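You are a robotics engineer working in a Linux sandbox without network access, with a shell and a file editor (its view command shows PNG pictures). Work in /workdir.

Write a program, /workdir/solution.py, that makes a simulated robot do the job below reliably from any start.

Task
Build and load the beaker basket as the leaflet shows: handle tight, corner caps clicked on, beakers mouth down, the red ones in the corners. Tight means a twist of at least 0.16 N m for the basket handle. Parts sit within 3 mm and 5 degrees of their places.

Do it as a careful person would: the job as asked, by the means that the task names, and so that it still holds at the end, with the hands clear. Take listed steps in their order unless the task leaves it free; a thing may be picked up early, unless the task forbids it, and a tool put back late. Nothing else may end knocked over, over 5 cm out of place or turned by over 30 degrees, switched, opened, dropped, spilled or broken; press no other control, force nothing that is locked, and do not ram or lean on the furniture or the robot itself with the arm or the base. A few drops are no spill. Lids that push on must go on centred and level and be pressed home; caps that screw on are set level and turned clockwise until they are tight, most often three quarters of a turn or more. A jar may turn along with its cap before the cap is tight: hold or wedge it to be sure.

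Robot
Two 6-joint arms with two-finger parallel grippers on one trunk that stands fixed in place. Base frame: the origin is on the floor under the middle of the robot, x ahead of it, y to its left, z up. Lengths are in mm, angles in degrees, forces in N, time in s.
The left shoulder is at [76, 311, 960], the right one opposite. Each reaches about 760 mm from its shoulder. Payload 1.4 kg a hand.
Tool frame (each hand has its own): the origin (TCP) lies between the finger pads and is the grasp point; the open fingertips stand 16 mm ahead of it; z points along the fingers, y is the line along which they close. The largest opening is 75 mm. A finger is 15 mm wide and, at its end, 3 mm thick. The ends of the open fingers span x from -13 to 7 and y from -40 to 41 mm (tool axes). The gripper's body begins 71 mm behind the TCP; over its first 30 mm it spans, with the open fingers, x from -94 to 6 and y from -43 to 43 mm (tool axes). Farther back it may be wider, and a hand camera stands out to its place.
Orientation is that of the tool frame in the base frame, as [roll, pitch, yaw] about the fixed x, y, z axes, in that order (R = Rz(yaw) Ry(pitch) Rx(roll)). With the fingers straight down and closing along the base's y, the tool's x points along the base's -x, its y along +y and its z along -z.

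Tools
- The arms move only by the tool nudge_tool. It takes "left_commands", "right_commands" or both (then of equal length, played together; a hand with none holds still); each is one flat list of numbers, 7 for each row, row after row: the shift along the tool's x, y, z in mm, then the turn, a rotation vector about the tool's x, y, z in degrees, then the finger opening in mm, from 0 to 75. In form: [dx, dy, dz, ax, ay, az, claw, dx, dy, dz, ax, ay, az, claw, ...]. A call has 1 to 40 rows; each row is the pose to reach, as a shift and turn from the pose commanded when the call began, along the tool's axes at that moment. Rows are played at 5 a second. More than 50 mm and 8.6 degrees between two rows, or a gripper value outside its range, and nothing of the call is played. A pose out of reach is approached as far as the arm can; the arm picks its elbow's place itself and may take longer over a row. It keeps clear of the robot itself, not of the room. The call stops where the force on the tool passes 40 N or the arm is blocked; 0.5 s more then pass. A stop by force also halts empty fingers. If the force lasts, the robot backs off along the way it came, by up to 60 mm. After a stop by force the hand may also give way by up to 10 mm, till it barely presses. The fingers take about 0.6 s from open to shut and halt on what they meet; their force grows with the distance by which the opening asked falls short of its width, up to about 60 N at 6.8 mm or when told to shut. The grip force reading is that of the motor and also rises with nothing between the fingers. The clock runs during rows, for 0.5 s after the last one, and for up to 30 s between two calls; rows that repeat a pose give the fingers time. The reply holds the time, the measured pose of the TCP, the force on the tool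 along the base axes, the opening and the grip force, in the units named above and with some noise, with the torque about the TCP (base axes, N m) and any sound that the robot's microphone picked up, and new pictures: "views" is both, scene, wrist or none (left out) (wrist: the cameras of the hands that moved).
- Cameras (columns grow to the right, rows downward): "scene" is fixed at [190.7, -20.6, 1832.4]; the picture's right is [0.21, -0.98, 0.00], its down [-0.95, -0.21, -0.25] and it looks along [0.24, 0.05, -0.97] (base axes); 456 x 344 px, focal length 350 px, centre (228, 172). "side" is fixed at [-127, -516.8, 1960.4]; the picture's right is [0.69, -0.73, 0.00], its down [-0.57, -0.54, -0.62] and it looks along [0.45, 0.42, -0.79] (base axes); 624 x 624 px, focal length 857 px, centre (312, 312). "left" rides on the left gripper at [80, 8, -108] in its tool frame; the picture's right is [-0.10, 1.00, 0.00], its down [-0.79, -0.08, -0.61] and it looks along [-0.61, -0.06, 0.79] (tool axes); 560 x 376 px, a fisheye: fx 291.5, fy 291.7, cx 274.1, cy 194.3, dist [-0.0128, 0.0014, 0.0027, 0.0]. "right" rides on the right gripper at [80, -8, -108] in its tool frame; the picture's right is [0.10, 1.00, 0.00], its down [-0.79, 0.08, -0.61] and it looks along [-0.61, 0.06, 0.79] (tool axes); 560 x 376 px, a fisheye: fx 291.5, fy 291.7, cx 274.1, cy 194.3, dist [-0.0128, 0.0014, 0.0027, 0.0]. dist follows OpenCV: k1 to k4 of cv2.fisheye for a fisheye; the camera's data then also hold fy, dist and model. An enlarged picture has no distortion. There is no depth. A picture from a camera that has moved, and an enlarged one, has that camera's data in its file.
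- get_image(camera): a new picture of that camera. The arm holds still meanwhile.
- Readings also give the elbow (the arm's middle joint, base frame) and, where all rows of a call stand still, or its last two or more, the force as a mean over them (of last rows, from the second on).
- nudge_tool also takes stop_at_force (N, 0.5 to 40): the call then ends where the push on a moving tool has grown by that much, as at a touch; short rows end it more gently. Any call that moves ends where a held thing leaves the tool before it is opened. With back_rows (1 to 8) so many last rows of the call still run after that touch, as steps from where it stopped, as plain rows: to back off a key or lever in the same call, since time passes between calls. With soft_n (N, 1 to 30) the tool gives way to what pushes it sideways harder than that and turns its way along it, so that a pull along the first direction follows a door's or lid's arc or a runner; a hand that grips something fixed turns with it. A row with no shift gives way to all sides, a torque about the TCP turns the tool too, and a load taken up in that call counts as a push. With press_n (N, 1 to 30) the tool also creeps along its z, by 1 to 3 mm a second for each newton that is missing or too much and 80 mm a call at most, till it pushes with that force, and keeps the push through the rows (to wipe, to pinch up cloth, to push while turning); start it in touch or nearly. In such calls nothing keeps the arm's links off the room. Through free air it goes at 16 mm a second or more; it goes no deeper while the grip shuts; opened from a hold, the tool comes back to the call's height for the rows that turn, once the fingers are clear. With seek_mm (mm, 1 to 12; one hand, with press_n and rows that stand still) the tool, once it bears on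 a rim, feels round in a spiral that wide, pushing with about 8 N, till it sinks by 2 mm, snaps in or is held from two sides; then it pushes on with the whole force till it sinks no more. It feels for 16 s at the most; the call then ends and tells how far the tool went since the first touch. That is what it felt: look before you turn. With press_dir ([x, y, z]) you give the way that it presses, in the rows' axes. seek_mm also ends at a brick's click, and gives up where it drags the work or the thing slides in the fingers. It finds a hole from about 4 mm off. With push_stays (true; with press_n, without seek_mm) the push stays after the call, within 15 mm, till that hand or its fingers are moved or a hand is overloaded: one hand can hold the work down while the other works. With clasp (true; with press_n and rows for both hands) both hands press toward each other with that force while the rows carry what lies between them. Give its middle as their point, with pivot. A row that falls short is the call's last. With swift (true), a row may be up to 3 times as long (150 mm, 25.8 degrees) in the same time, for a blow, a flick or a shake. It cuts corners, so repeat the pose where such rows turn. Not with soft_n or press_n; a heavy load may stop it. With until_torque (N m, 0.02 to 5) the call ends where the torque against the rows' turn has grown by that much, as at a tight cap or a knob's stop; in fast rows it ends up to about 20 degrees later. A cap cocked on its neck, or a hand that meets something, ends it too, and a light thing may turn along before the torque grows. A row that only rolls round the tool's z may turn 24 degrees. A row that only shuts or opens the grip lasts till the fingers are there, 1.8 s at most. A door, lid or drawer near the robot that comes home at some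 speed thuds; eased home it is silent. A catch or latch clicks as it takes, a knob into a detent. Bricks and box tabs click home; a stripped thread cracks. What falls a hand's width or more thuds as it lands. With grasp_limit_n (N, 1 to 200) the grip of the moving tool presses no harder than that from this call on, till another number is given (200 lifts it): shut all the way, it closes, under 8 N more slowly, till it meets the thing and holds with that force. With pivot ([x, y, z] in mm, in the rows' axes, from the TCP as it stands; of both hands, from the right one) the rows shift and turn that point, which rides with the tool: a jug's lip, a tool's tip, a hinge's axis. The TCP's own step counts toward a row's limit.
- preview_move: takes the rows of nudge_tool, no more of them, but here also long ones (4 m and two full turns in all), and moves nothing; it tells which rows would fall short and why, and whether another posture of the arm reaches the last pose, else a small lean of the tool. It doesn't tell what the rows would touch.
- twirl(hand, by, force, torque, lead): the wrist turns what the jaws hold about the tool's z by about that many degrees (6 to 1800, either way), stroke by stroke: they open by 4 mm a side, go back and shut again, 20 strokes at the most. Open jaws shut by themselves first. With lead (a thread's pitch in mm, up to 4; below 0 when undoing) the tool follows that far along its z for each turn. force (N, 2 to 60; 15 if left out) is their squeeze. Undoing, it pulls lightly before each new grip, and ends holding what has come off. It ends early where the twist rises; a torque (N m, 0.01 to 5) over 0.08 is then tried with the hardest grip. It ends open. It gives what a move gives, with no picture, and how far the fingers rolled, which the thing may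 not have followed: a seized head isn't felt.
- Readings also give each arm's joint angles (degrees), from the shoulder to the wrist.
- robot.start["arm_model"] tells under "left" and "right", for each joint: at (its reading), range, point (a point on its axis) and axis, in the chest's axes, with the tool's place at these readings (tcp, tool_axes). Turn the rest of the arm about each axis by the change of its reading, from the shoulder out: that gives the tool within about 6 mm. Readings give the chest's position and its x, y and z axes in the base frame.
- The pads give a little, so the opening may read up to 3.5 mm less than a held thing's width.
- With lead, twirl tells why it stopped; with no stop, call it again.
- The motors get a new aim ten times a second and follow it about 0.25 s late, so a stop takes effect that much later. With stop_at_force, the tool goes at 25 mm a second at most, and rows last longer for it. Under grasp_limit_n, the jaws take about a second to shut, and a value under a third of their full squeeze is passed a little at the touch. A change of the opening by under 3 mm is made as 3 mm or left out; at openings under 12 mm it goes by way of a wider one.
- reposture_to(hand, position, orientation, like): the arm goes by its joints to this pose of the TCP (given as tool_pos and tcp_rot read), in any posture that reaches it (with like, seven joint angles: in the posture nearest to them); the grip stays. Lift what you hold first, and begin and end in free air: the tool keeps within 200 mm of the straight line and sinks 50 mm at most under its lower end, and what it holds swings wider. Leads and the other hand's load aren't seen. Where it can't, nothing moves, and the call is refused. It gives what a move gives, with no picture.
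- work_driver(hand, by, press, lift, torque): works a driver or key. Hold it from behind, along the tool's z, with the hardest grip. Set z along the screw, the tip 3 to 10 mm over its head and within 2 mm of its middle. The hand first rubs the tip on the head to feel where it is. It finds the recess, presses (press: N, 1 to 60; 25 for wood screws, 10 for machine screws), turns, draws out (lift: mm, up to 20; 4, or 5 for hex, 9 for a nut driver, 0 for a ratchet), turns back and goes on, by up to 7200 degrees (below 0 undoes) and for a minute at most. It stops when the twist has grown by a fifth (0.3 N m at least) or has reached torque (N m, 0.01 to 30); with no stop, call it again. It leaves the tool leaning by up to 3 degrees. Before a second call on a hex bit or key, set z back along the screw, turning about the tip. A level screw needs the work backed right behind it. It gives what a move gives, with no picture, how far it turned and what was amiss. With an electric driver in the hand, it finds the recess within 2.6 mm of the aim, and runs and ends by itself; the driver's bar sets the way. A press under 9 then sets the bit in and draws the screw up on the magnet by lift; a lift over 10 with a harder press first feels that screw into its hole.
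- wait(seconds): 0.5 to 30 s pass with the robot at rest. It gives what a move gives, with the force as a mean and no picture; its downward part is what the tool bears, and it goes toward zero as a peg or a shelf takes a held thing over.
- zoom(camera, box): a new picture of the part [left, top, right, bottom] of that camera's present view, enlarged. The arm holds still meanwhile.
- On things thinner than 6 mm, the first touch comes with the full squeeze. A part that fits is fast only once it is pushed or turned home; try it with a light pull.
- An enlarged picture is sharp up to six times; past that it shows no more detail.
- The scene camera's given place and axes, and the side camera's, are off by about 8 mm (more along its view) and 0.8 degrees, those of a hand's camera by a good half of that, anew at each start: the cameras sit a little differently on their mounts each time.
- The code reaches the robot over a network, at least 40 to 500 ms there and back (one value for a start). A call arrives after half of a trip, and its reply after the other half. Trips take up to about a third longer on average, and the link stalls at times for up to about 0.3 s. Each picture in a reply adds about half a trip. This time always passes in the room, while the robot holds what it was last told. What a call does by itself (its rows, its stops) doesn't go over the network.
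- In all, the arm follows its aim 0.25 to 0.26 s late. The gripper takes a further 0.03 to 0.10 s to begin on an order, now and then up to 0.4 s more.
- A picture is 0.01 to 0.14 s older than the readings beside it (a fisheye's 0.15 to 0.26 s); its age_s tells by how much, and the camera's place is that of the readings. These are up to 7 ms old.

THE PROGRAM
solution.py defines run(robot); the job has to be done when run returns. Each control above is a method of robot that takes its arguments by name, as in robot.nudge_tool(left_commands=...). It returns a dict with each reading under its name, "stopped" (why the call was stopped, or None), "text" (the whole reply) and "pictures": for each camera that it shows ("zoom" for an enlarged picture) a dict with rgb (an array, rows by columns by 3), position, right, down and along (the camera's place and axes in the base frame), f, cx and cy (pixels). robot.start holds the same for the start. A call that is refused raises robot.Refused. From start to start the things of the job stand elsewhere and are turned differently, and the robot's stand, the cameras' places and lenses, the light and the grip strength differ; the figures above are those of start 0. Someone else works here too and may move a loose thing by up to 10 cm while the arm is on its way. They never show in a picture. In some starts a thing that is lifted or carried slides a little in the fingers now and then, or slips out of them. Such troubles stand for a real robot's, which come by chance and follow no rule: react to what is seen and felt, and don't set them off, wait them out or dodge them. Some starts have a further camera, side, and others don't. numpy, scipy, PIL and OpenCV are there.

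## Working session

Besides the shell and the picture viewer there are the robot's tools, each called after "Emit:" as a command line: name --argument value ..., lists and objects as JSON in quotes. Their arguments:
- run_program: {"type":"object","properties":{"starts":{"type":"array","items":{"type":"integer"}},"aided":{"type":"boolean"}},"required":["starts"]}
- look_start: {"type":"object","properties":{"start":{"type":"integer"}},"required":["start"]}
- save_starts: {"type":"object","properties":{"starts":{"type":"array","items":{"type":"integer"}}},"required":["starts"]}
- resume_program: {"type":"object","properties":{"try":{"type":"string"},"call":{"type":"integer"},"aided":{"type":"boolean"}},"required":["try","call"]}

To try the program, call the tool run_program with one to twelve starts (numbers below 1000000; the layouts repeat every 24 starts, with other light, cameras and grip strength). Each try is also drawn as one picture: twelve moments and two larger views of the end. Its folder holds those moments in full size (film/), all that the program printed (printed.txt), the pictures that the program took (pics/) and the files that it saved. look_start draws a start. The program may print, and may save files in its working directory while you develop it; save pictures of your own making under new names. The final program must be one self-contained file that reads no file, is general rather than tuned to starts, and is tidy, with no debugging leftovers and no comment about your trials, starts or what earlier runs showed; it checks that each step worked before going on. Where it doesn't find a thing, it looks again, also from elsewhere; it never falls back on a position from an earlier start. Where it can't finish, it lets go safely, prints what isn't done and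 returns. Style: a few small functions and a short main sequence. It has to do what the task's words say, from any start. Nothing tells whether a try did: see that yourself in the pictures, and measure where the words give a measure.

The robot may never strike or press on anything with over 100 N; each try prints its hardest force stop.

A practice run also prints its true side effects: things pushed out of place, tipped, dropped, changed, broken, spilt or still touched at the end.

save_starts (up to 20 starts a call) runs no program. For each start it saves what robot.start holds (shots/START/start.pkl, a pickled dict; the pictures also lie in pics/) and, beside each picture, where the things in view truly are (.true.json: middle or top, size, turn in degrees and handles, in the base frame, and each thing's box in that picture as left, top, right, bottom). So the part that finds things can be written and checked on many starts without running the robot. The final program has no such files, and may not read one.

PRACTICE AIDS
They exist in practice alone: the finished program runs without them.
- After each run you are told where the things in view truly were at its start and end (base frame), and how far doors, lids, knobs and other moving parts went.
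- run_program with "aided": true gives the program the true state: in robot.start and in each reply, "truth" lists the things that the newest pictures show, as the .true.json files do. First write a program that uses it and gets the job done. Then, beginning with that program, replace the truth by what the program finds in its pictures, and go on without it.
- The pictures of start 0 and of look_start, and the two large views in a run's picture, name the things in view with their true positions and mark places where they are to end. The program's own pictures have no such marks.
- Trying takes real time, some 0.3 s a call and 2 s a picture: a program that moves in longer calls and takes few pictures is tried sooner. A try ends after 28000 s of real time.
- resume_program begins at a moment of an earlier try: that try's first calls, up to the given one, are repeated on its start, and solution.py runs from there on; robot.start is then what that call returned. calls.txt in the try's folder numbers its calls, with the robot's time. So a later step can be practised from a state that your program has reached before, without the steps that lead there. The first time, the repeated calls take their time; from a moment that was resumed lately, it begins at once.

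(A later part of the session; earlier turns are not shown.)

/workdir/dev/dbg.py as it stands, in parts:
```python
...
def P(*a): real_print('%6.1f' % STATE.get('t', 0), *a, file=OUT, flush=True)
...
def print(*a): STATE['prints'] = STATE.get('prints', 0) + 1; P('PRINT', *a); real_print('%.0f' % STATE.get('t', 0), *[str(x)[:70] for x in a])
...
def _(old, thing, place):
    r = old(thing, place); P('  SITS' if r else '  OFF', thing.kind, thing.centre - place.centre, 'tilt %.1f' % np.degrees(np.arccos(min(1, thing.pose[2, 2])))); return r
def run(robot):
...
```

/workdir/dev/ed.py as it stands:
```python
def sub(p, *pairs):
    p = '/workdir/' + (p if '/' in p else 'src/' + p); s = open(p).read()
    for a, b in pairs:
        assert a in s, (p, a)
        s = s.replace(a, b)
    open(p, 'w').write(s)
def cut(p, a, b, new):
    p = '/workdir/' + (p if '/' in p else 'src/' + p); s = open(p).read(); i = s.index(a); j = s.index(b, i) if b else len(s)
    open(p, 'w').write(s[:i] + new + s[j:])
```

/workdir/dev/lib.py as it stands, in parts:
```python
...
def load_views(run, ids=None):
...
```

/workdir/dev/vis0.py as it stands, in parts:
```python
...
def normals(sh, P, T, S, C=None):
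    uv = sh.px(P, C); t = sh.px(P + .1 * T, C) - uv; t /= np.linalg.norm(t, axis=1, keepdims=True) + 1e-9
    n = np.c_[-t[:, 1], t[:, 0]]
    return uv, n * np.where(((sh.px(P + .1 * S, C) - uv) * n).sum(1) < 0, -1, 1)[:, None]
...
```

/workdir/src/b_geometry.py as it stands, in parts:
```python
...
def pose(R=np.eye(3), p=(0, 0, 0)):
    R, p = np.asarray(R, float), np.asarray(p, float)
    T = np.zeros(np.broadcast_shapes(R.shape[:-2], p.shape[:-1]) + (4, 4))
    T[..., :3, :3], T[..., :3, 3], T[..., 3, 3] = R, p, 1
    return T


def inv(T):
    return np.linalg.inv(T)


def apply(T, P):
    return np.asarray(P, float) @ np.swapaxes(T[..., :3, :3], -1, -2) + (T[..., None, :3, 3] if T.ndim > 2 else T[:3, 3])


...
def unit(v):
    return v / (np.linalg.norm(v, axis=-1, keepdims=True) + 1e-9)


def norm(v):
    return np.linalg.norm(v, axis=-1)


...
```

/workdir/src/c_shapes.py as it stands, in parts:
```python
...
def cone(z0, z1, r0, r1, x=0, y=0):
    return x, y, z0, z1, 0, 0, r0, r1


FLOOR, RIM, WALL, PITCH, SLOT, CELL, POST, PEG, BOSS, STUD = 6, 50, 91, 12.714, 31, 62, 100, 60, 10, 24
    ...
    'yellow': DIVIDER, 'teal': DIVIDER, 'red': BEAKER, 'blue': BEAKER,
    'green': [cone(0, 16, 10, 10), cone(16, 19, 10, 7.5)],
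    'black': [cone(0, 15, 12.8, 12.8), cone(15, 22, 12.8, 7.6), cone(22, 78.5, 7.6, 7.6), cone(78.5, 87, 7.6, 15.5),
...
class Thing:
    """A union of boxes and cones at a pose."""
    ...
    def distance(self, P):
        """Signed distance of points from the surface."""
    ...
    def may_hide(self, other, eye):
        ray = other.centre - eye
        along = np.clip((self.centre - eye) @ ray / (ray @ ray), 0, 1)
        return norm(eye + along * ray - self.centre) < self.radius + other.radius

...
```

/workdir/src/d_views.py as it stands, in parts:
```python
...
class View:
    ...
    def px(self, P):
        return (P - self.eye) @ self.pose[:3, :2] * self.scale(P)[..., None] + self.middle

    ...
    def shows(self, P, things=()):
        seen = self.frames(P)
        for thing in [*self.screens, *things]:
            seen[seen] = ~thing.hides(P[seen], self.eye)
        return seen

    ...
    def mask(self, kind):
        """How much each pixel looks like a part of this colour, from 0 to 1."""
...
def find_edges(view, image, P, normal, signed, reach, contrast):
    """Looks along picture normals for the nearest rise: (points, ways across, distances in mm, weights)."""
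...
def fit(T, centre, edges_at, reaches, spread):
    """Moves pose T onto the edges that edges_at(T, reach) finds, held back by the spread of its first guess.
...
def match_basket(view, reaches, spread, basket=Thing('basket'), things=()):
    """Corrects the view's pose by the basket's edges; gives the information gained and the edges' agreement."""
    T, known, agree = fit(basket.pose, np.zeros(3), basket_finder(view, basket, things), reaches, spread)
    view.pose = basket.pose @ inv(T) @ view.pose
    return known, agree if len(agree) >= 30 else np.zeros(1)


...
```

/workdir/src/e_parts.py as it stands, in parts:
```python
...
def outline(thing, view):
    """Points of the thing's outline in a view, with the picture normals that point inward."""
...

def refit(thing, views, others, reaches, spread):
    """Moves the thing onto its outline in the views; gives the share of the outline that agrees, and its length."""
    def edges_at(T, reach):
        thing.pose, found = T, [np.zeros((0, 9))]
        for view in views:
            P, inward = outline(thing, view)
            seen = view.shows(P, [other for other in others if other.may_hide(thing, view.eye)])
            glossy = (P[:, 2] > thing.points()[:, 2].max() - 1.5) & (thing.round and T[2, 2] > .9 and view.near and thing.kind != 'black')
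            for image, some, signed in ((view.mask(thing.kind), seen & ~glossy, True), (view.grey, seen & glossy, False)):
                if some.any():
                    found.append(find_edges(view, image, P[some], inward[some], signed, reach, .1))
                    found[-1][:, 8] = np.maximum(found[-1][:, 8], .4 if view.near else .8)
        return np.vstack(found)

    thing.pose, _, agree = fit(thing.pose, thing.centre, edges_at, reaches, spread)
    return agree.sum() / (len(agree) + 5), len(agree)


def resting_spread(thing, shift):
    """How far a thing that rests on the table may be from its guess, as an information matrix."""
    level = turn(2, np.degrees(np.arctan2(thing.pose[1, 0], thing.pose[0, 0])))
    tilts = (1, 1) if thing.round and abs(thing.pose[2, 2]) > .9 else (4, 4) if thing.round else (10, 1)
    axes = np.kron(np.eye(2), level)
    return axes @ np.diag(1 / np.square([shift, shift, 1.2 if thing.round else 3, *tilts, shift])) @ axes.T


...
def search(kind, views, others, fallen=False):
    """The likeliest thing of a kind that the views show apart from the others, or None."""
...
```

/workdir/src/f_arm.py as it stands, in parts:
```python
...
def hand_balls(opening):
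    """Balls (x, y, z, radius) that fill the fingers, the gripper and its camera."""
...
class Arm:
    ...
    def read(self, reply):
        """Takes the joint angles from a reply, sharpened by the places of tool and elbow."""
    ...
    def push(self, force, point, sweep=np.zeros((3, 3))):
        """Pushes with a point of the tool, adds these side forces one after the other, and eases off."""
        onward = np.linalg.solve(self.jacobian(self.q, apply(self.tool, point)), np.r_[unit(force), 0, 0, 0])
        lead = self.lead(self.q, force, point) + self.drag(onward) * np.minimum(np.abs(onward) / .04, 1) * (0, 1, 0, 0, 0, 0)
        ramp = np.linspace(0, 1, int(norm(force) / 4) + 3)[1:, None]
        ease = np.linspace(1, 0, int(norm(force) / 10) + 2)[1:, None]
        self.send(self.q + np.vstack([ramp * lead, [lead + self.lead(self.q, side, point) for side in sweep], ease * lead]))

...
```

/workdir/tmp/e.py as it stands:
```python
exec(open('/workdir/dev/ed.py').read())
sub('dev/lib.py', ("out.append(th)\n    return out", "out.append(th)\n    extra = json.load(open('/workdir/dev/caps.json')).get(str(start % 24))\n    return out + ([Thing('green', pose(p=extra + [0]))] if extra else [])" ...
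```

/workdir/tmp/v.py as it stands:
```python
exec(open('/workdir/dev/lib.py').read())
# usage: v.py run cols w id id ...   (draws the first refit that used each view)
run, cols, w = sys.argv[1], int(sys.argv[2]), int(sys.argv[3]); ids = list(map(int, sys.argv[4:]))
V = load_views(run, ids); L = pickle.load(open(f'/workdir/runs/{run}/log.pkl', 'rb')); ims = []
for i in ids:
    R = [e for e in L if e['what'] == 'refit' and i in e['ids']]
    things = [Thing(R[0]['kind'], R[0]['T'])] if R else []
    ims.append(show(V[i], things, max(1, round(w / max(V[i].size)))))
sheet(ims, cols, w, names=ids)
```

```bash
cd /workdir; grep -vE "stops so far|learn" runs/021_start10/out.txt | awk '/\[222,/{f=1} f{print; n++} n>34{exit}' | cut -c1-200; python3 tmp/v.py 021_start10 4 390 222 225 228 231 233 243 246 255
```

```text
1027.1   refit blue [222, 223, 224] 0.60 79 at [69.86 -4.82 65.17] moved [-0.45  0.21 -0.6  -0.    0.02 -0.  ]
1027.1   refit blue [222, 223, 224] 0.63 74 at [68.85 -4.16 64.98] moved [-1.45  0.87 -0.8  -0.84  0.03 -0.01]
1029.9   line [71.43 -6.04 29.25] err [ 9.08 -7.9  21.46 -1.99 -2.54 -0.03]
1031.8   line [71.37 -6.11 29.24] err [ 9.02 -7.96 21.45 -1.99 -2.54 -0.04]
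1033.7   line [71.37 -6.17 29.25] err [ 9.02 -8.03 21.46 -1.99 -2.54 -0.05]
1035.5   line [71.44 -6.18 29.28] err [ 9.08 -8.03 21.49 -2.   -2.55 -0.04]
1037.4   line [71.33 -6.33 29.2 ] err [ 8.98 -8.18 21.41 -2.04 -2.51 -0.1 ]
1039.3   line [71.66 -6.23 29.43] err [ 9.29 -8.07 21.66 -2.   -2.57 -0.04]
1041.2   line [71.68 -6.26 29.43] err [ 9.29 -8.12 21.67 -2.   -2.57 -0.16]
1043.0   line [71.82 -6.46 29.13] err [ 9.45 -8.34 21.38 -2.01 -2.56 -0.17]
1044.9   line [71.75 -6.53 29.11] err [ 9.38 -8.4  21.36 -2.01 -2.55 -0.18]
1044.9   align 9 calls [-10.08   8.64 -20.72] -> [-10.34   9.11 -20.61   2.01   2.55   0.18]
1044.9   refit blue [225, 226, 227] 0.60 80 at [69.85 -5.05 65.09] moved [-0.31  0.21  0.04 -0.02 -0.01 -0.  ]
1044.9   refit blue [225, 226, 227] 0.60 76 at [69.38 -4.66 64.84] moved [-0.77  0.6  -0.24 -1.03 -0.66 -0.23]
1047.7   line [71.52 -6.33 29.18] err [ 9.17 -8.16 21.41 -2.03 -2.57  0.  ]
1049.6   line [71.46 -6.46 29.18] err [ 9.11 -8.29 21.41 -2.04 -2.57 -0.01]
1051.5   line [71.57 -6.38 29.14] err [ 9.22 -8.22 21.38 -2.04 -2.58 -0.  ]
1053.3   line [71.64 -6.32 29.15] err [ 9.29 -8.15 21.39 -2.05 -2.57  0.01]
1055.2   line [71.55 -6.42 29.13] err [ 9.21 -8.24 21.38 -2.1  -2.55 -0.04]
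1057.1   line [71.45 -6.69 29.08] err [ 9.1  -8.52 21.33 -2.09 -2.53 -0.07]
1059.0   line [71.34 -6.69 28.92] err [ 9.01 -8.54 21.16 -2.04 -2.53 -0.04]
1060.8   line [71.46 -6.53 28.93] err [ 9.13 -8.37 21.17 -2.07 -2.52 -0.05]
1062.7   line [71.53 -6.53 28.96] err [ 9.19 -8.37 21.2  -2.08 -2.53 -0.05]
1062.7   align 9 calls [-10.04   8.91 -20.65] -> [-10.12   9.12 -20.46   2.08   2.53   0.05]
1062.7   refit blue [228, 229, 230] 0.58 80 at [69.7  -5.08 64.92] moved [-0.24  0.15  0.02 -0.01 -0.01 -0.  ]
1062.7   refit blue [228, 229, 230] 0.57 76 at [69.64 -4.91 64.68] moved [-0.3   0.31 -0.22 -0.97 -0.67 -0.04]
1065.0   grip (49.5,) 49.9 0.2
1067.2   line [ 67.99  -4.49 125.13] err [ 2.25 -1.54 -2.02 -0.23 -0.13  0.02]
1067.2   refit blue [231, 232, 233] 0.23 108 at [69.24 -7.19 65.01] moved [-0.46 -2.11  0.09 -0.02  0.01 -0.02]
1067.2   TRUE juice beaker [59.  1. 42.] yaw 74.0 tilt 180
1067.2 PRINT Setback: the blue beaker is not where it was let go
1096.9 seek False [234, 235, 236, 237, 238, 239] [('red', 39, 258, 37), ('red', 124, 291, 37), ('red', -21, 165, 37), ('blu', -127, 295, 37), ('blu', 132, 169, 37), ('blu', -46, 251, 37), ('blu', 63, 
1096.9 CHECKPOINT 730 10
1096.9 PLAN blue [61.41  2.58  6.  ]  right from [63.48 -1.48 36.23] tilt 35 cost 12.5 at [ 0.  0. 58.] rooms [2.7  1.22] open 45.0 q [ 30.  63.  50.  35.  67. -33.] [36. 58. 60. 25. 98. 15.]
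1111.9   refit blue [240, 241, 242] 0.42 62 at [60.79  1.25 36.35] moved [-2.68  2.73  0.12 -0.01 -0.08 -0.07]
```

View /workdir/tmp/a.png

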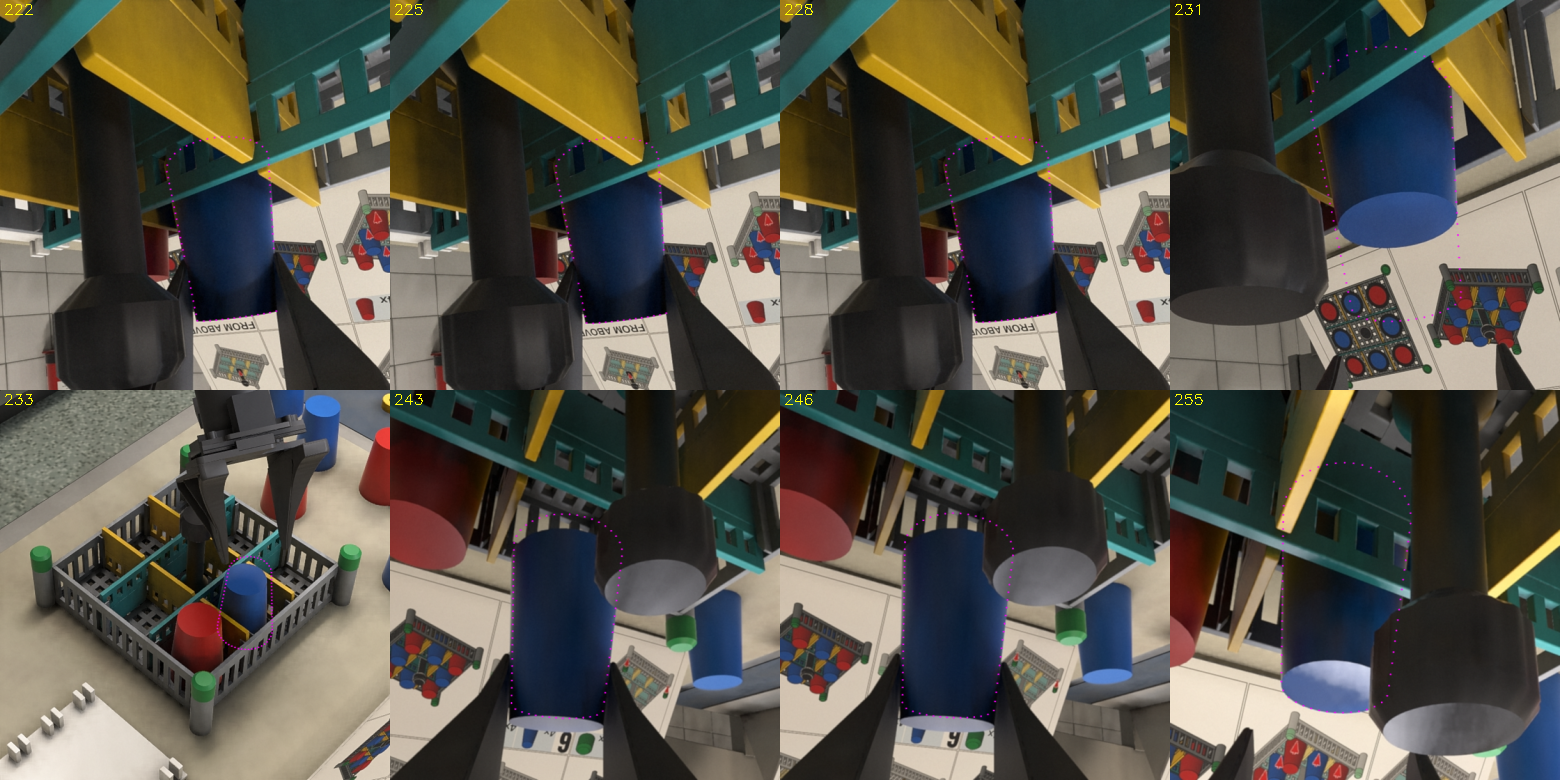

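```bash
cd /workdir; grep -vE "stops so far|learn" runs/021_start10/out.txt | awk '$1>960 && $1<1028' | grep -E "PLAN|CHECK|line" | cut -c1-220 | head -12; cat > tmp/b1.py <<'E'
exec(open('/workdir/dev/lib.py').read())
run,t=sys.argv[1],float(sys.argv[2])
L = pickle.load(open(f'/workdir/runs/{run}/log.pkl', 'rb'))
e=[e for e in L if e['what']=='refit' and e['t']>=t][0]; O=[Thing(*o) for o in e['others']]
v=load_views(run,e['ids'])[e['ids'][0]]; T=v.screens[0].pose; s=[x for x in L if x['what']=='send' and x['t']<=e['t']][-1]
print(s['side'],s['q'],s['w'],s['F'],'eye',v.eye,'tcp',T[:3,3])
b=hand_balls(s['w']); P=apply(T,b[:,:3])
for o in O:
    d=o.distance(P)-b[:,3]; i=d.argmin()
    if d[i]<40: print(o.kind,o.centre,'%.1f'%d[i],b[i],P[i])
print('knob in tool',apply(inv(T),[apply(o.pose,Z*105) for o in O if o.kind=='black'][0]))
E
python3 tmp/b1.py 021_start10 1040;  python3 tmp/v.py 021_start10 2 780 223 224
```

```text
 968.1   line [ 58.67 -59.94 109.76] err [-0.36  1.04 -3.62 -0.15  0.07  0.07]
 968.1 CHECKPOINT 653 10
 968.1 PLAN blue [60.41  2.39  6.  ]  left from [ 61.7  182.54  36.86] tilt 30 cost 6.5 at [ 0.  0. 58.] rooms [12.87  1.87] open 60.0 q [ 8. 42. 89. 20. 87. -3.] [26. 54. 66. 31. 86. -4.]
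 985.2   line [ 60.64 183.32  81.5 ] err [ 0.37  0.87 -1.35  0.12  0.29  0.12]
 987.1   line [ 59.85 182.91  56.58] err [-0.43  0.46 -2.27 -0.09  0.47  0.01]
 991.9   line [ 59.35 182.75  58.97] err [-0.98  0.14 -3.87  0.05  0.51 -0.02]
1002.9   line [58.82  4.87 60.85] err [-1.7   2.54 -7.11  0.51  0.91  0.03]
1009.8   line [67.28 -2.17 32.19] err [ 6.36 -4.09 21.44 -1.21 -1.4   0.14]
1012.1   line [71.66 -5.99 30.27] err [10.18 -7.69 22.53 -1.87 -2.69 -0.15]
1014.0   line [71.6  -6.24 30.22] err [10.13 -7.93 22.49 -1.92 -2.65 -0.2 ]
1015.9   line [71.54 -6.08 30.18] err [10.08 -7.77 22.44 -1.93 -2.64 -0.19]
1017.8   line [71.8  -6.09 29.94] err [10.34 -7.82 22.21 -1.89 -2.65 -0.27]
left [26.89 42.59 91.67 -0.2  88.02 -4.7 ] 38.0 [-1.1   0.4   3.9   0.09  0.29  0.02] eye [-57.36  73.94  99.91] tcp [58.98  0.48 88.1 ]
basket [-0.59  2.33 30.  ] 28.1 [ 4.5 20.5 14.5  1.5] [75.99 15.07 75.92]
yellow [ 2.2  33.41 32.75] 22.4 [ 4.5 20.5 14.5  1.5] [75.99 15.07 75.92]
yellow [  0.06 -28.39  33.19] 14.6 [  4.5 -20.5  14.5   1.5] [ 55.68 -20.49  73.95]
teal [30.66  0.04 32.83] 25.6 [  4.3 -20.7   8.5   1.7] [ 51.79 -18.73  78.17]
teal [-30.83  -0.29  32.91] 37.3 [  86.    7. -118.   19.] [-63.84  77.7  106.03]
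black [-0.37  2.24 61.89] 0.3 [ -4.  -29.  -47.5  10. ] [ 15.98 -10.28 122.  ]
green [-100.92  101.97   59.42] 33.3 [  86.    7. -118.   19.] [-63.84  77.7  106.03]
red [ 61.13 -60.48  42.91] 16.9 [ -5.5 -20.5  14.5   1.5] [ 61.43 -24.18  81.25]
knob in tool [ 15.1  -25.33 -56.52]
```

View /workdir/tmp/a.png

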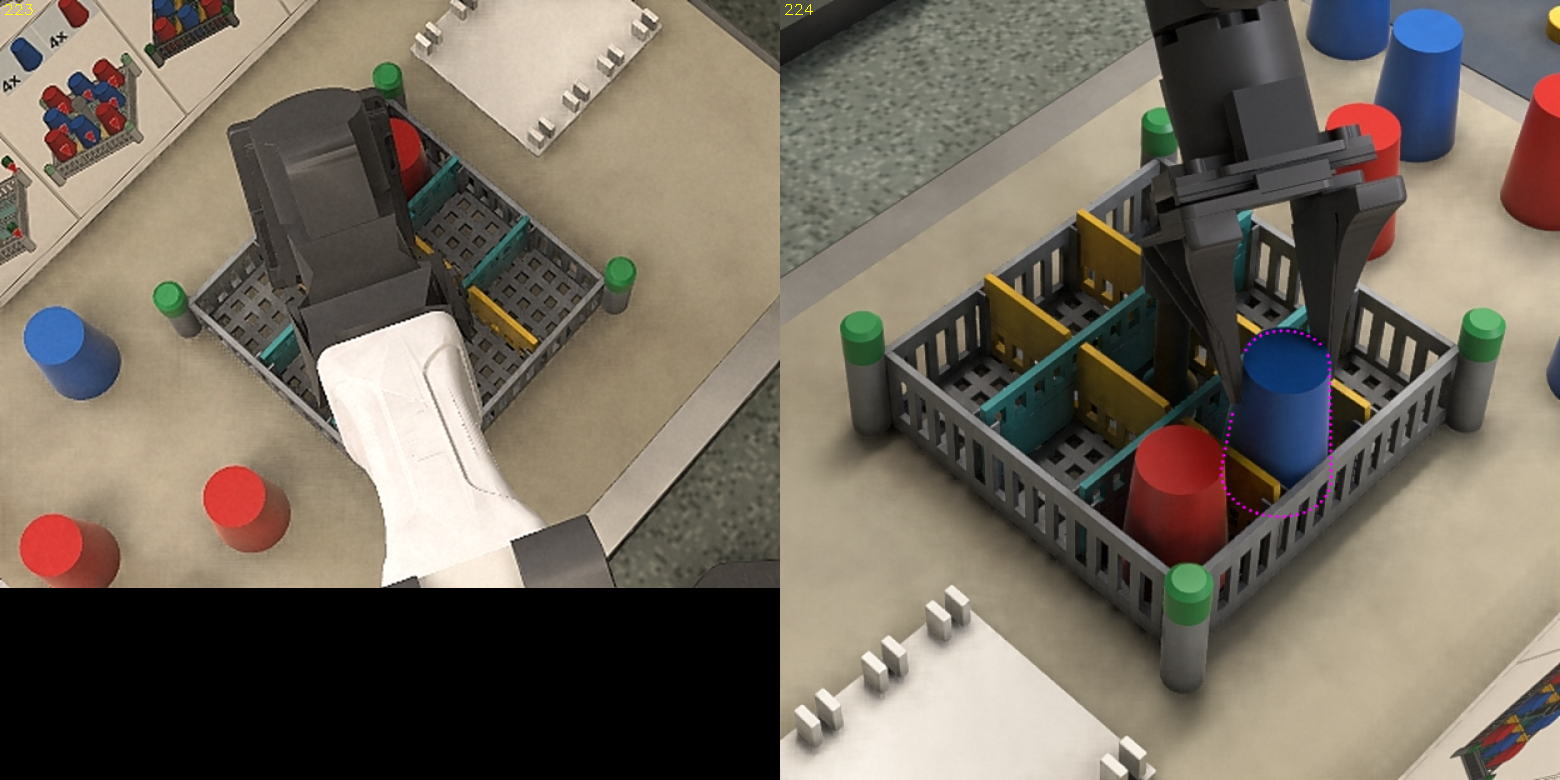

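```bash
cd /workdir; cat > tmp/e1.py <<'E'
exec(open('/workdir/dev/ed.py').read())
sub('c_shapes.py', ("'green': [cone(0, 16, 10, 10), cone(16, 19, 10, 7.5)]", "'green': [cone(0, 16, 9.75, 9.75), cone(16, 19, 9.75, 6.9)]"))
cut('e_parts.py', 'def refit(', 'def resting_spread', '''def top_rim(thing, view):
    """Points round the flat top of a round part, with their picture normals."""
    P = apply(thing.pose, thing.hulls[-1][40:])[::1 if thing.height > 30 else 2]
    uv = view.px(P)
    return P, unit(np.roll(uv, 1, 0) - np.roll(uv, -1, 0))[:, ::-1] * (-1, 1)


def refit(thing, views, others, reaches, spread):
    """Moves the thing onto its outline in the views; gives the share of the outline that agrees, and its length.

    From close by a flat top mirrors the room and loses its hue, so its rim is found by brightness.
    """
    def edges_at(T, reach):
        thing.pose, found = T, [np.zeros((0, 9))]
        for view in views:
            P, inward = outline(thing, view)
            parts = [(view.mask(thing.kind), P, inward, True)]
            if thing.round and thing.kind != 'black' and T[2, 2] > .9 and view.near:
                below = apply(inv(T), P)[:, 2] < thing.height - 1.5
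                parts = [(view.mask(thing.kind), P[below], inward[below], True), (view.grey, *top_rim(thing, view), False)]
            for image, P, normal, signed in parts:
                seen = view.shows(P, [other for other in others if other.may_hide(thing, view.eye)])
                if seen.any():
                    found.append(find_edges(view, image, P[seen], normal[seen], signed, reach, .1))
                    found[-1][:, 8] = np.maximum(found[-1][:, 8], .4 if view.near else .8)
        return np.vstack(found)

    thing.pose, _, agree = fit(thing.pose, thing.centre, edges_at, reaches, spread)
    return agree.sum() / (len(agree) + 5), len(agree)


''')
E
cp src/e_parts.py tmp/e_parts_old.py; python3 tmp/e1.py; cat > tmp/r1.py <<'E'
exec(open('/workdir/dev/lib.py').read())
import re
new_refit=refit
src=open('/workdir/tmp/e_parts_old.py').read(); exec(src[src.index('def refit('):src.index('def resting_spread')].replace('def refit','def old_refit'))
E=[]
for run in sys.argv[1:]:
    L = pickle.load(open(f'/workdir/runs/{run}/log.pkl', 'rb')); txt=open(f'/workdir/runs/{run}/out.txt').read()
    R = [e for e in L if e['what']=='refit' and e['kind'] in ('red','blue') and e['reaches']==(6,3,2,1.5) and np.abs(e['T'][:2,3]).max()<90]
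    V = load_views(run,[i for e in R for i in e['ids']])
    for e in R:
        m=re.search(r'refit \w+ \[%d,.*\n.*TRUE juice beaker \[(.*?)\]'%e['ids'][0],txt)
        if not m: continue
        tr=np.array(m.group(1).split(),float); O=[Thing(*o) for o in e['others']]; B=O[0]; out=[]
        if norm(tr[:2]-e['T0'][:2,3])>6: continue
        for f in (old_refit,new_refit):
            th=Thing(e['kind'],pose(p=np.r_[e['T0'][:2,3],FLOOR]))
            s=f(th,[V[i] for i in e['ids']],O,(6,3,2,1.5),resting_spread(th,4)); out+=[s[0],*(th.centre-tr)]
        E.append(out+list(e['T0'][:2,3]-tr[:2]))
E=np.array(E); print(len(E),'mean',E.mean(0)); print('sd',E.std(0)); print('min',E.min(0)); print('max',E.max(0))
E
python3 tmp/r1.py 021_start{19,7,10,4,12,13,22}
```

```text
70 mean [ 0.67  0.66  0.01  0.4   0.68  0.38  0.03  0.39  0.34 -0.16]
sd [0.08 0.72 0.75 0.25 0.07 0.67 0.8  0.28 0.62 0.81]
min [ 0.44 -0.69 -3.24 -0.36  0.52 -1.69 -3.89 -0.54 -1.05 -3.51]
max [0.8  3.7  1.57 1.   0.79 2.57 2.58 1.03 2.48 1.32]
```

```bash
cd /workdir; cat > tmp/r2.py <<'E'
exec(open('/workdir/dev/lib.py').read())
import re
src=open('/workdir/tmp/e_parts_old.py').read(); exec(src[src.index('def refit('):src.index('def resting_spread')].replace('def refit','def old_refit'))
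E=[]
for run in sys.argv[1:]:
    L = pickle.load(open(f'/workdir/runs/{run}/log.pkl', 'rb')); txt=open(f'/workdir/runs/{run}/out.txt').read()
    ids=[int(m) for m in re.findall(r"refit green \[(\d+),.*\n(?:.*push.*\n)*.*KEY heard 'snap'",txt)]
    R=[[e for e in L if e['what']=='refit' and e['ids'][0]==i][0] for i in ids]
    V = load_views(run,[i for e in R for i in e['ids']])
    for e in R:
        O=[Thing(*o) for o in e['others']]; B=O[0]; views=[V[i] for i in e['ids']]; v=views[0]
        c=np.sign(e['T'][:2,3])*POST; tr=apply(B.pose,np.r_[c,51.5]); T0=v.pose
        k,a=match_basket(v,(4,2.5,1.5),[1.5,1.5,1.5,.25,.25,.25],B,O[2:]+[Thing('green',e['T'])])
        ray=unit(tr-v.eye); h=unit(ray*(1,1,0)); s=np.cross(Z,h); out=[]
        for f in (old_refit,refit):
            th=Thing('green',pose(p=tr)); r=f(th,views,O,(4,2.5,2,1.5),[8,8,8,.3,.3,.3]); d=th.pose[:3,3]-tr; out+=[r[0],d@h,d@s,d[2]]
        d=apply(v.pose@inv(T0),e['T0'][:3,3])-tr
        print(run[4:],c,'%d %.2f'%(a.sum(),a.mean()),'tilt %.1f'%np.degrees(np.arccos(e['T0'][2,2])),np.array([d@h,d@s,d[2]]),np.array(out)); E.append(out)
E=np.array(E); print(E.mean(0),E.std(0))
E
python3 tmp/r2.py 021_start{19,7,10,4,12,13,22,6,17,0}
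```

```text
start19 [ 100. -100.] 61 0.77 tilt 0.3 [-0.74 -0.64  0.42] [ 0.64 -0.35  0.06  0.21  0.69 -0.36  0.07  0.23]
start19 [100. 100.] 29 0.39 tilt 0.3 [-0.91  1.42 -0.88] [ 0.76 -1.03  1.35 -1.1   0.77 -1.05  1.37 -1.09]
start19 [-100. -100.] 53 0.82 tilt 0.5 [-0.04 -0.2   0.46] [ 0.81 -0.48 -0.32  1.71  0.82 -0.52 -0.3   1.82]
start19 [-100.  100.] 77 0.79 tilt 0.4 [ 1.36 -0.23  0.  ] [ 0.8  -0.4   0.63  0.79  0.8  -0.3   0.2   0.69]
start7 [ 100. -100.] 49 0.77 tilt 0.8 [ 0.84 -0.82  4.91] [0.46 1.38 0.58 1.41 0.47 1.71 0.61 0.87]
start7 [100. 100.] 38 0.69 tilt 0.4 [0.44 0.35 0.11] [ 0.73 -0.4  -0.1   0.41  0.74 -0.43 -0.29  0.39]
start7 [-100. -100.] 71 0.63 tilt 0.1 [ 1.64 -0.68  0.28] [ 0.73  1.26 -0.33  0.33  0.73  1.12 -0.32  0.72]
start7 [-100.  100.] 59 0.67 tilt 0.3 [ 1.05 -0.26 -0.29] [ 0.75  0.23 -0.16 -0.01  0.76  0.55 -0.02 -0.36]
start10 [ 100. -100.] 37 0.69 tilt 0.5 [-0.13  0.32  0.36] [ 0.83 -0.27  0.31  0.14  0.86 -0.27  0.3   0.13]
start10 [100. 100.] 42 0.66 tilt 0.1 [ 0.19 -0.51  0.15] [ 0.85 -0.03 -0.2   0.09  0.88 -0.02 -0.14  0.05]
start10 [-100. -100.] 74 0.58 tilt 0.2 [ 0.1  -0.2   2.63] [ 0.62 -0.38 -0.27  2.56  0.66 -0.47 -0.37  2.63]
start10 [-100.  100.] 74 0.77 tilt 0.3 [ 1.45 -0.13 -0.95] [ 0.78 -0.24  0.59  0.25  0.79 -0.2   0.41  0.18]
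start4 [ 100. -100.] 45 0.73 tilt 0.2 [0.45 0.33 0.42] [ 0.67 -1.18 -0.36  0.56  0.72 -0.96 -0.27  0.47]
start4 [100. 100.] 46 0.76 tilt 0.7 [ 2.51 -0.07  2.53] [ 0.46  2.31  0.1  -0.51  0.51  2.99 -0.1  -1.92]
start4 [-100. -100.] 65 0.66 tilt 0.1 [ 1.92  0.53 -0.94] [ 0.5   2.34  1.06 -1.57  0.56  2.1   1.08 -1.28]
start4 [-100.  100.] 43 0.81 tilt 0.6 [0.23 0.53 0.33] [ 0.79 -0.17  0.3   0.33  0.83 -0.01  0.07  0.29]
start12 [ 100. -100.] 39 0.69 tilt 0.3 [-0.7   0.09  1.03] [ 0.66 -0.48  0.55  0.29  0.7  -0.36  0.36  0.12]
start12 [100. 100.] 42 0.58 tilt 0.5 [-0.73 -0.3   4.42] [ 0.43 -1.06 -1.94  1.15  0.4  -0.89 -1.73  0.5 ]
start12 [-100. -100.] 71 0.74 tilt 0.1 [ 0.34  0.25 -0.11] [ 0.53 -0.29  0.15  0.25  0.61 -0.26  0.03  0.15]
start12 [-100.  100.] 89 0.84 tilt 0.2 [ 0.49 -1.45 -0.56] [ 0.76  0.1  -0.01 -0.05  0.79  0.2  -0.09 -0.21]
start13 [ 100. -100.] 56 0.71 tilt 0.4 [-0.27 -0.85  0.17] [ 0.82 -0.13  0.14  0.02  0.84 -0.13  0.07  0.02]
start13 [100. 100.] 48 0.76 tilt 0.2 [-0.78  0.22  4.33] [ 0.53 -0.64 -0.53  1.78  0.48 -0.49 -0.64  0.56]
start13 [-100. -100.] 69 0.77 tilt 0.3 [ 0.5   0.02 -0.56] [ 0.56 -0.1  -0.15 -0.    0.66 -0.22 -0.19  0.07]
start13 [-100.  100.] 82 0.70 tilt 0.5 [-0.15 -0.48  1.2 ] [ 0.76 -0.79 -0.43  1.11  0.81 -0.72 -0.27  1.04]
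start22 [ 100. -100.] 59 0.84 tilt 0.2 [ 0.33 -0.38  0.41] [ 0.61  0.    0.02  0.34  0.65  0.1  -0.14  0.29]
start22 [100. 100.] 42 0.63 tilt 0.4 [-0.24 -0.51  0.38] [ 0.69 -0.33 -0.52  0.23  0.74 -0.31 -0.47  0.21]
start22 [-100. -100.] 64 0.58 tilt 0.1 [ 1.15  0.35 -1.99] [ 0.7   1.68 -0.03 -2.68  0.76  1.35  0.03 -2.13]
start22 [-100.  100.] 162 0.74 tilt 0.3 [ 2.33 -0.98 -1.03] [ 0.82  0.45 -1.07 -0.64  0.84  0.45 -0.99 -0.69]
start6 [ 100. -100.] 42 0.74 tilt 0.5 [-0.81  0.59  1.12] [ 0.75 -1.57  0.25  1.06  0.74 -1.01  0.35  0.67]
start6 [100. 100.] 45 0.68 tilt 0.1 [0.95 0.06 0.11] [ 0.78  0.42 -0.72  0.03  0.82  0.45 -0.6   0.07]
start6 [-100. -100.] 46 0.57 tilt 0.3 [ 1.32 -0.29 -2.23] [ 0.83  0.08 -0.47 -0.12  0.8   0.06 -0.48  0.1 ]
start6 [-100.  100.] 83 0.78 tilt 0.4 [ 2.36 -0.23 -1.23] [ 0.83  1.35 -0.27  0.09  0.81  1.29 -0.2   0.28]
start17 [ 100. -100.] 42 0.75 tilt 0.3 [ 1.23 -0.97 -0.03] [ 0.73 -0.54  0.2   0.05  0.81 -0.22 -0.53  0.03]
start17 [100. 100.] 46 0.67 tilt 0.3 [ 1.44  0.54 -0.37] [ 0.73  0.27 -0.45 -0.13  0.77  0.4  -0.3  -0.21]
start17 [-100. -100.] 63 0.59 tilt 0.1 [ 2.37  0.55 -2.01] [0.63 0.38 0.54 0.07 0.69 0.21 0.53 0.23]
start0 [ 100. -100.] 41 0.75 tilt 0.3 [ 0.89 -0.71  0.11] [ 0.75 -0.73 -0.17  0.35  0.76 -0.54 -0.31  0.27]
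start0 [100. 100.] 34 0.57 tilt 0.4 [ 0.82 -0.57 -0.7 ] [ 0.82  1.1  -0.29 -0.89  0.81  1.11 -0.31 -0.91]
[ 0.7   0.05 -0.05  0.21  0.73  0.12 -0.1   0.12] [0.12 0.9  0.57 0.91 0.11 0.89 0.53 0.86]
```

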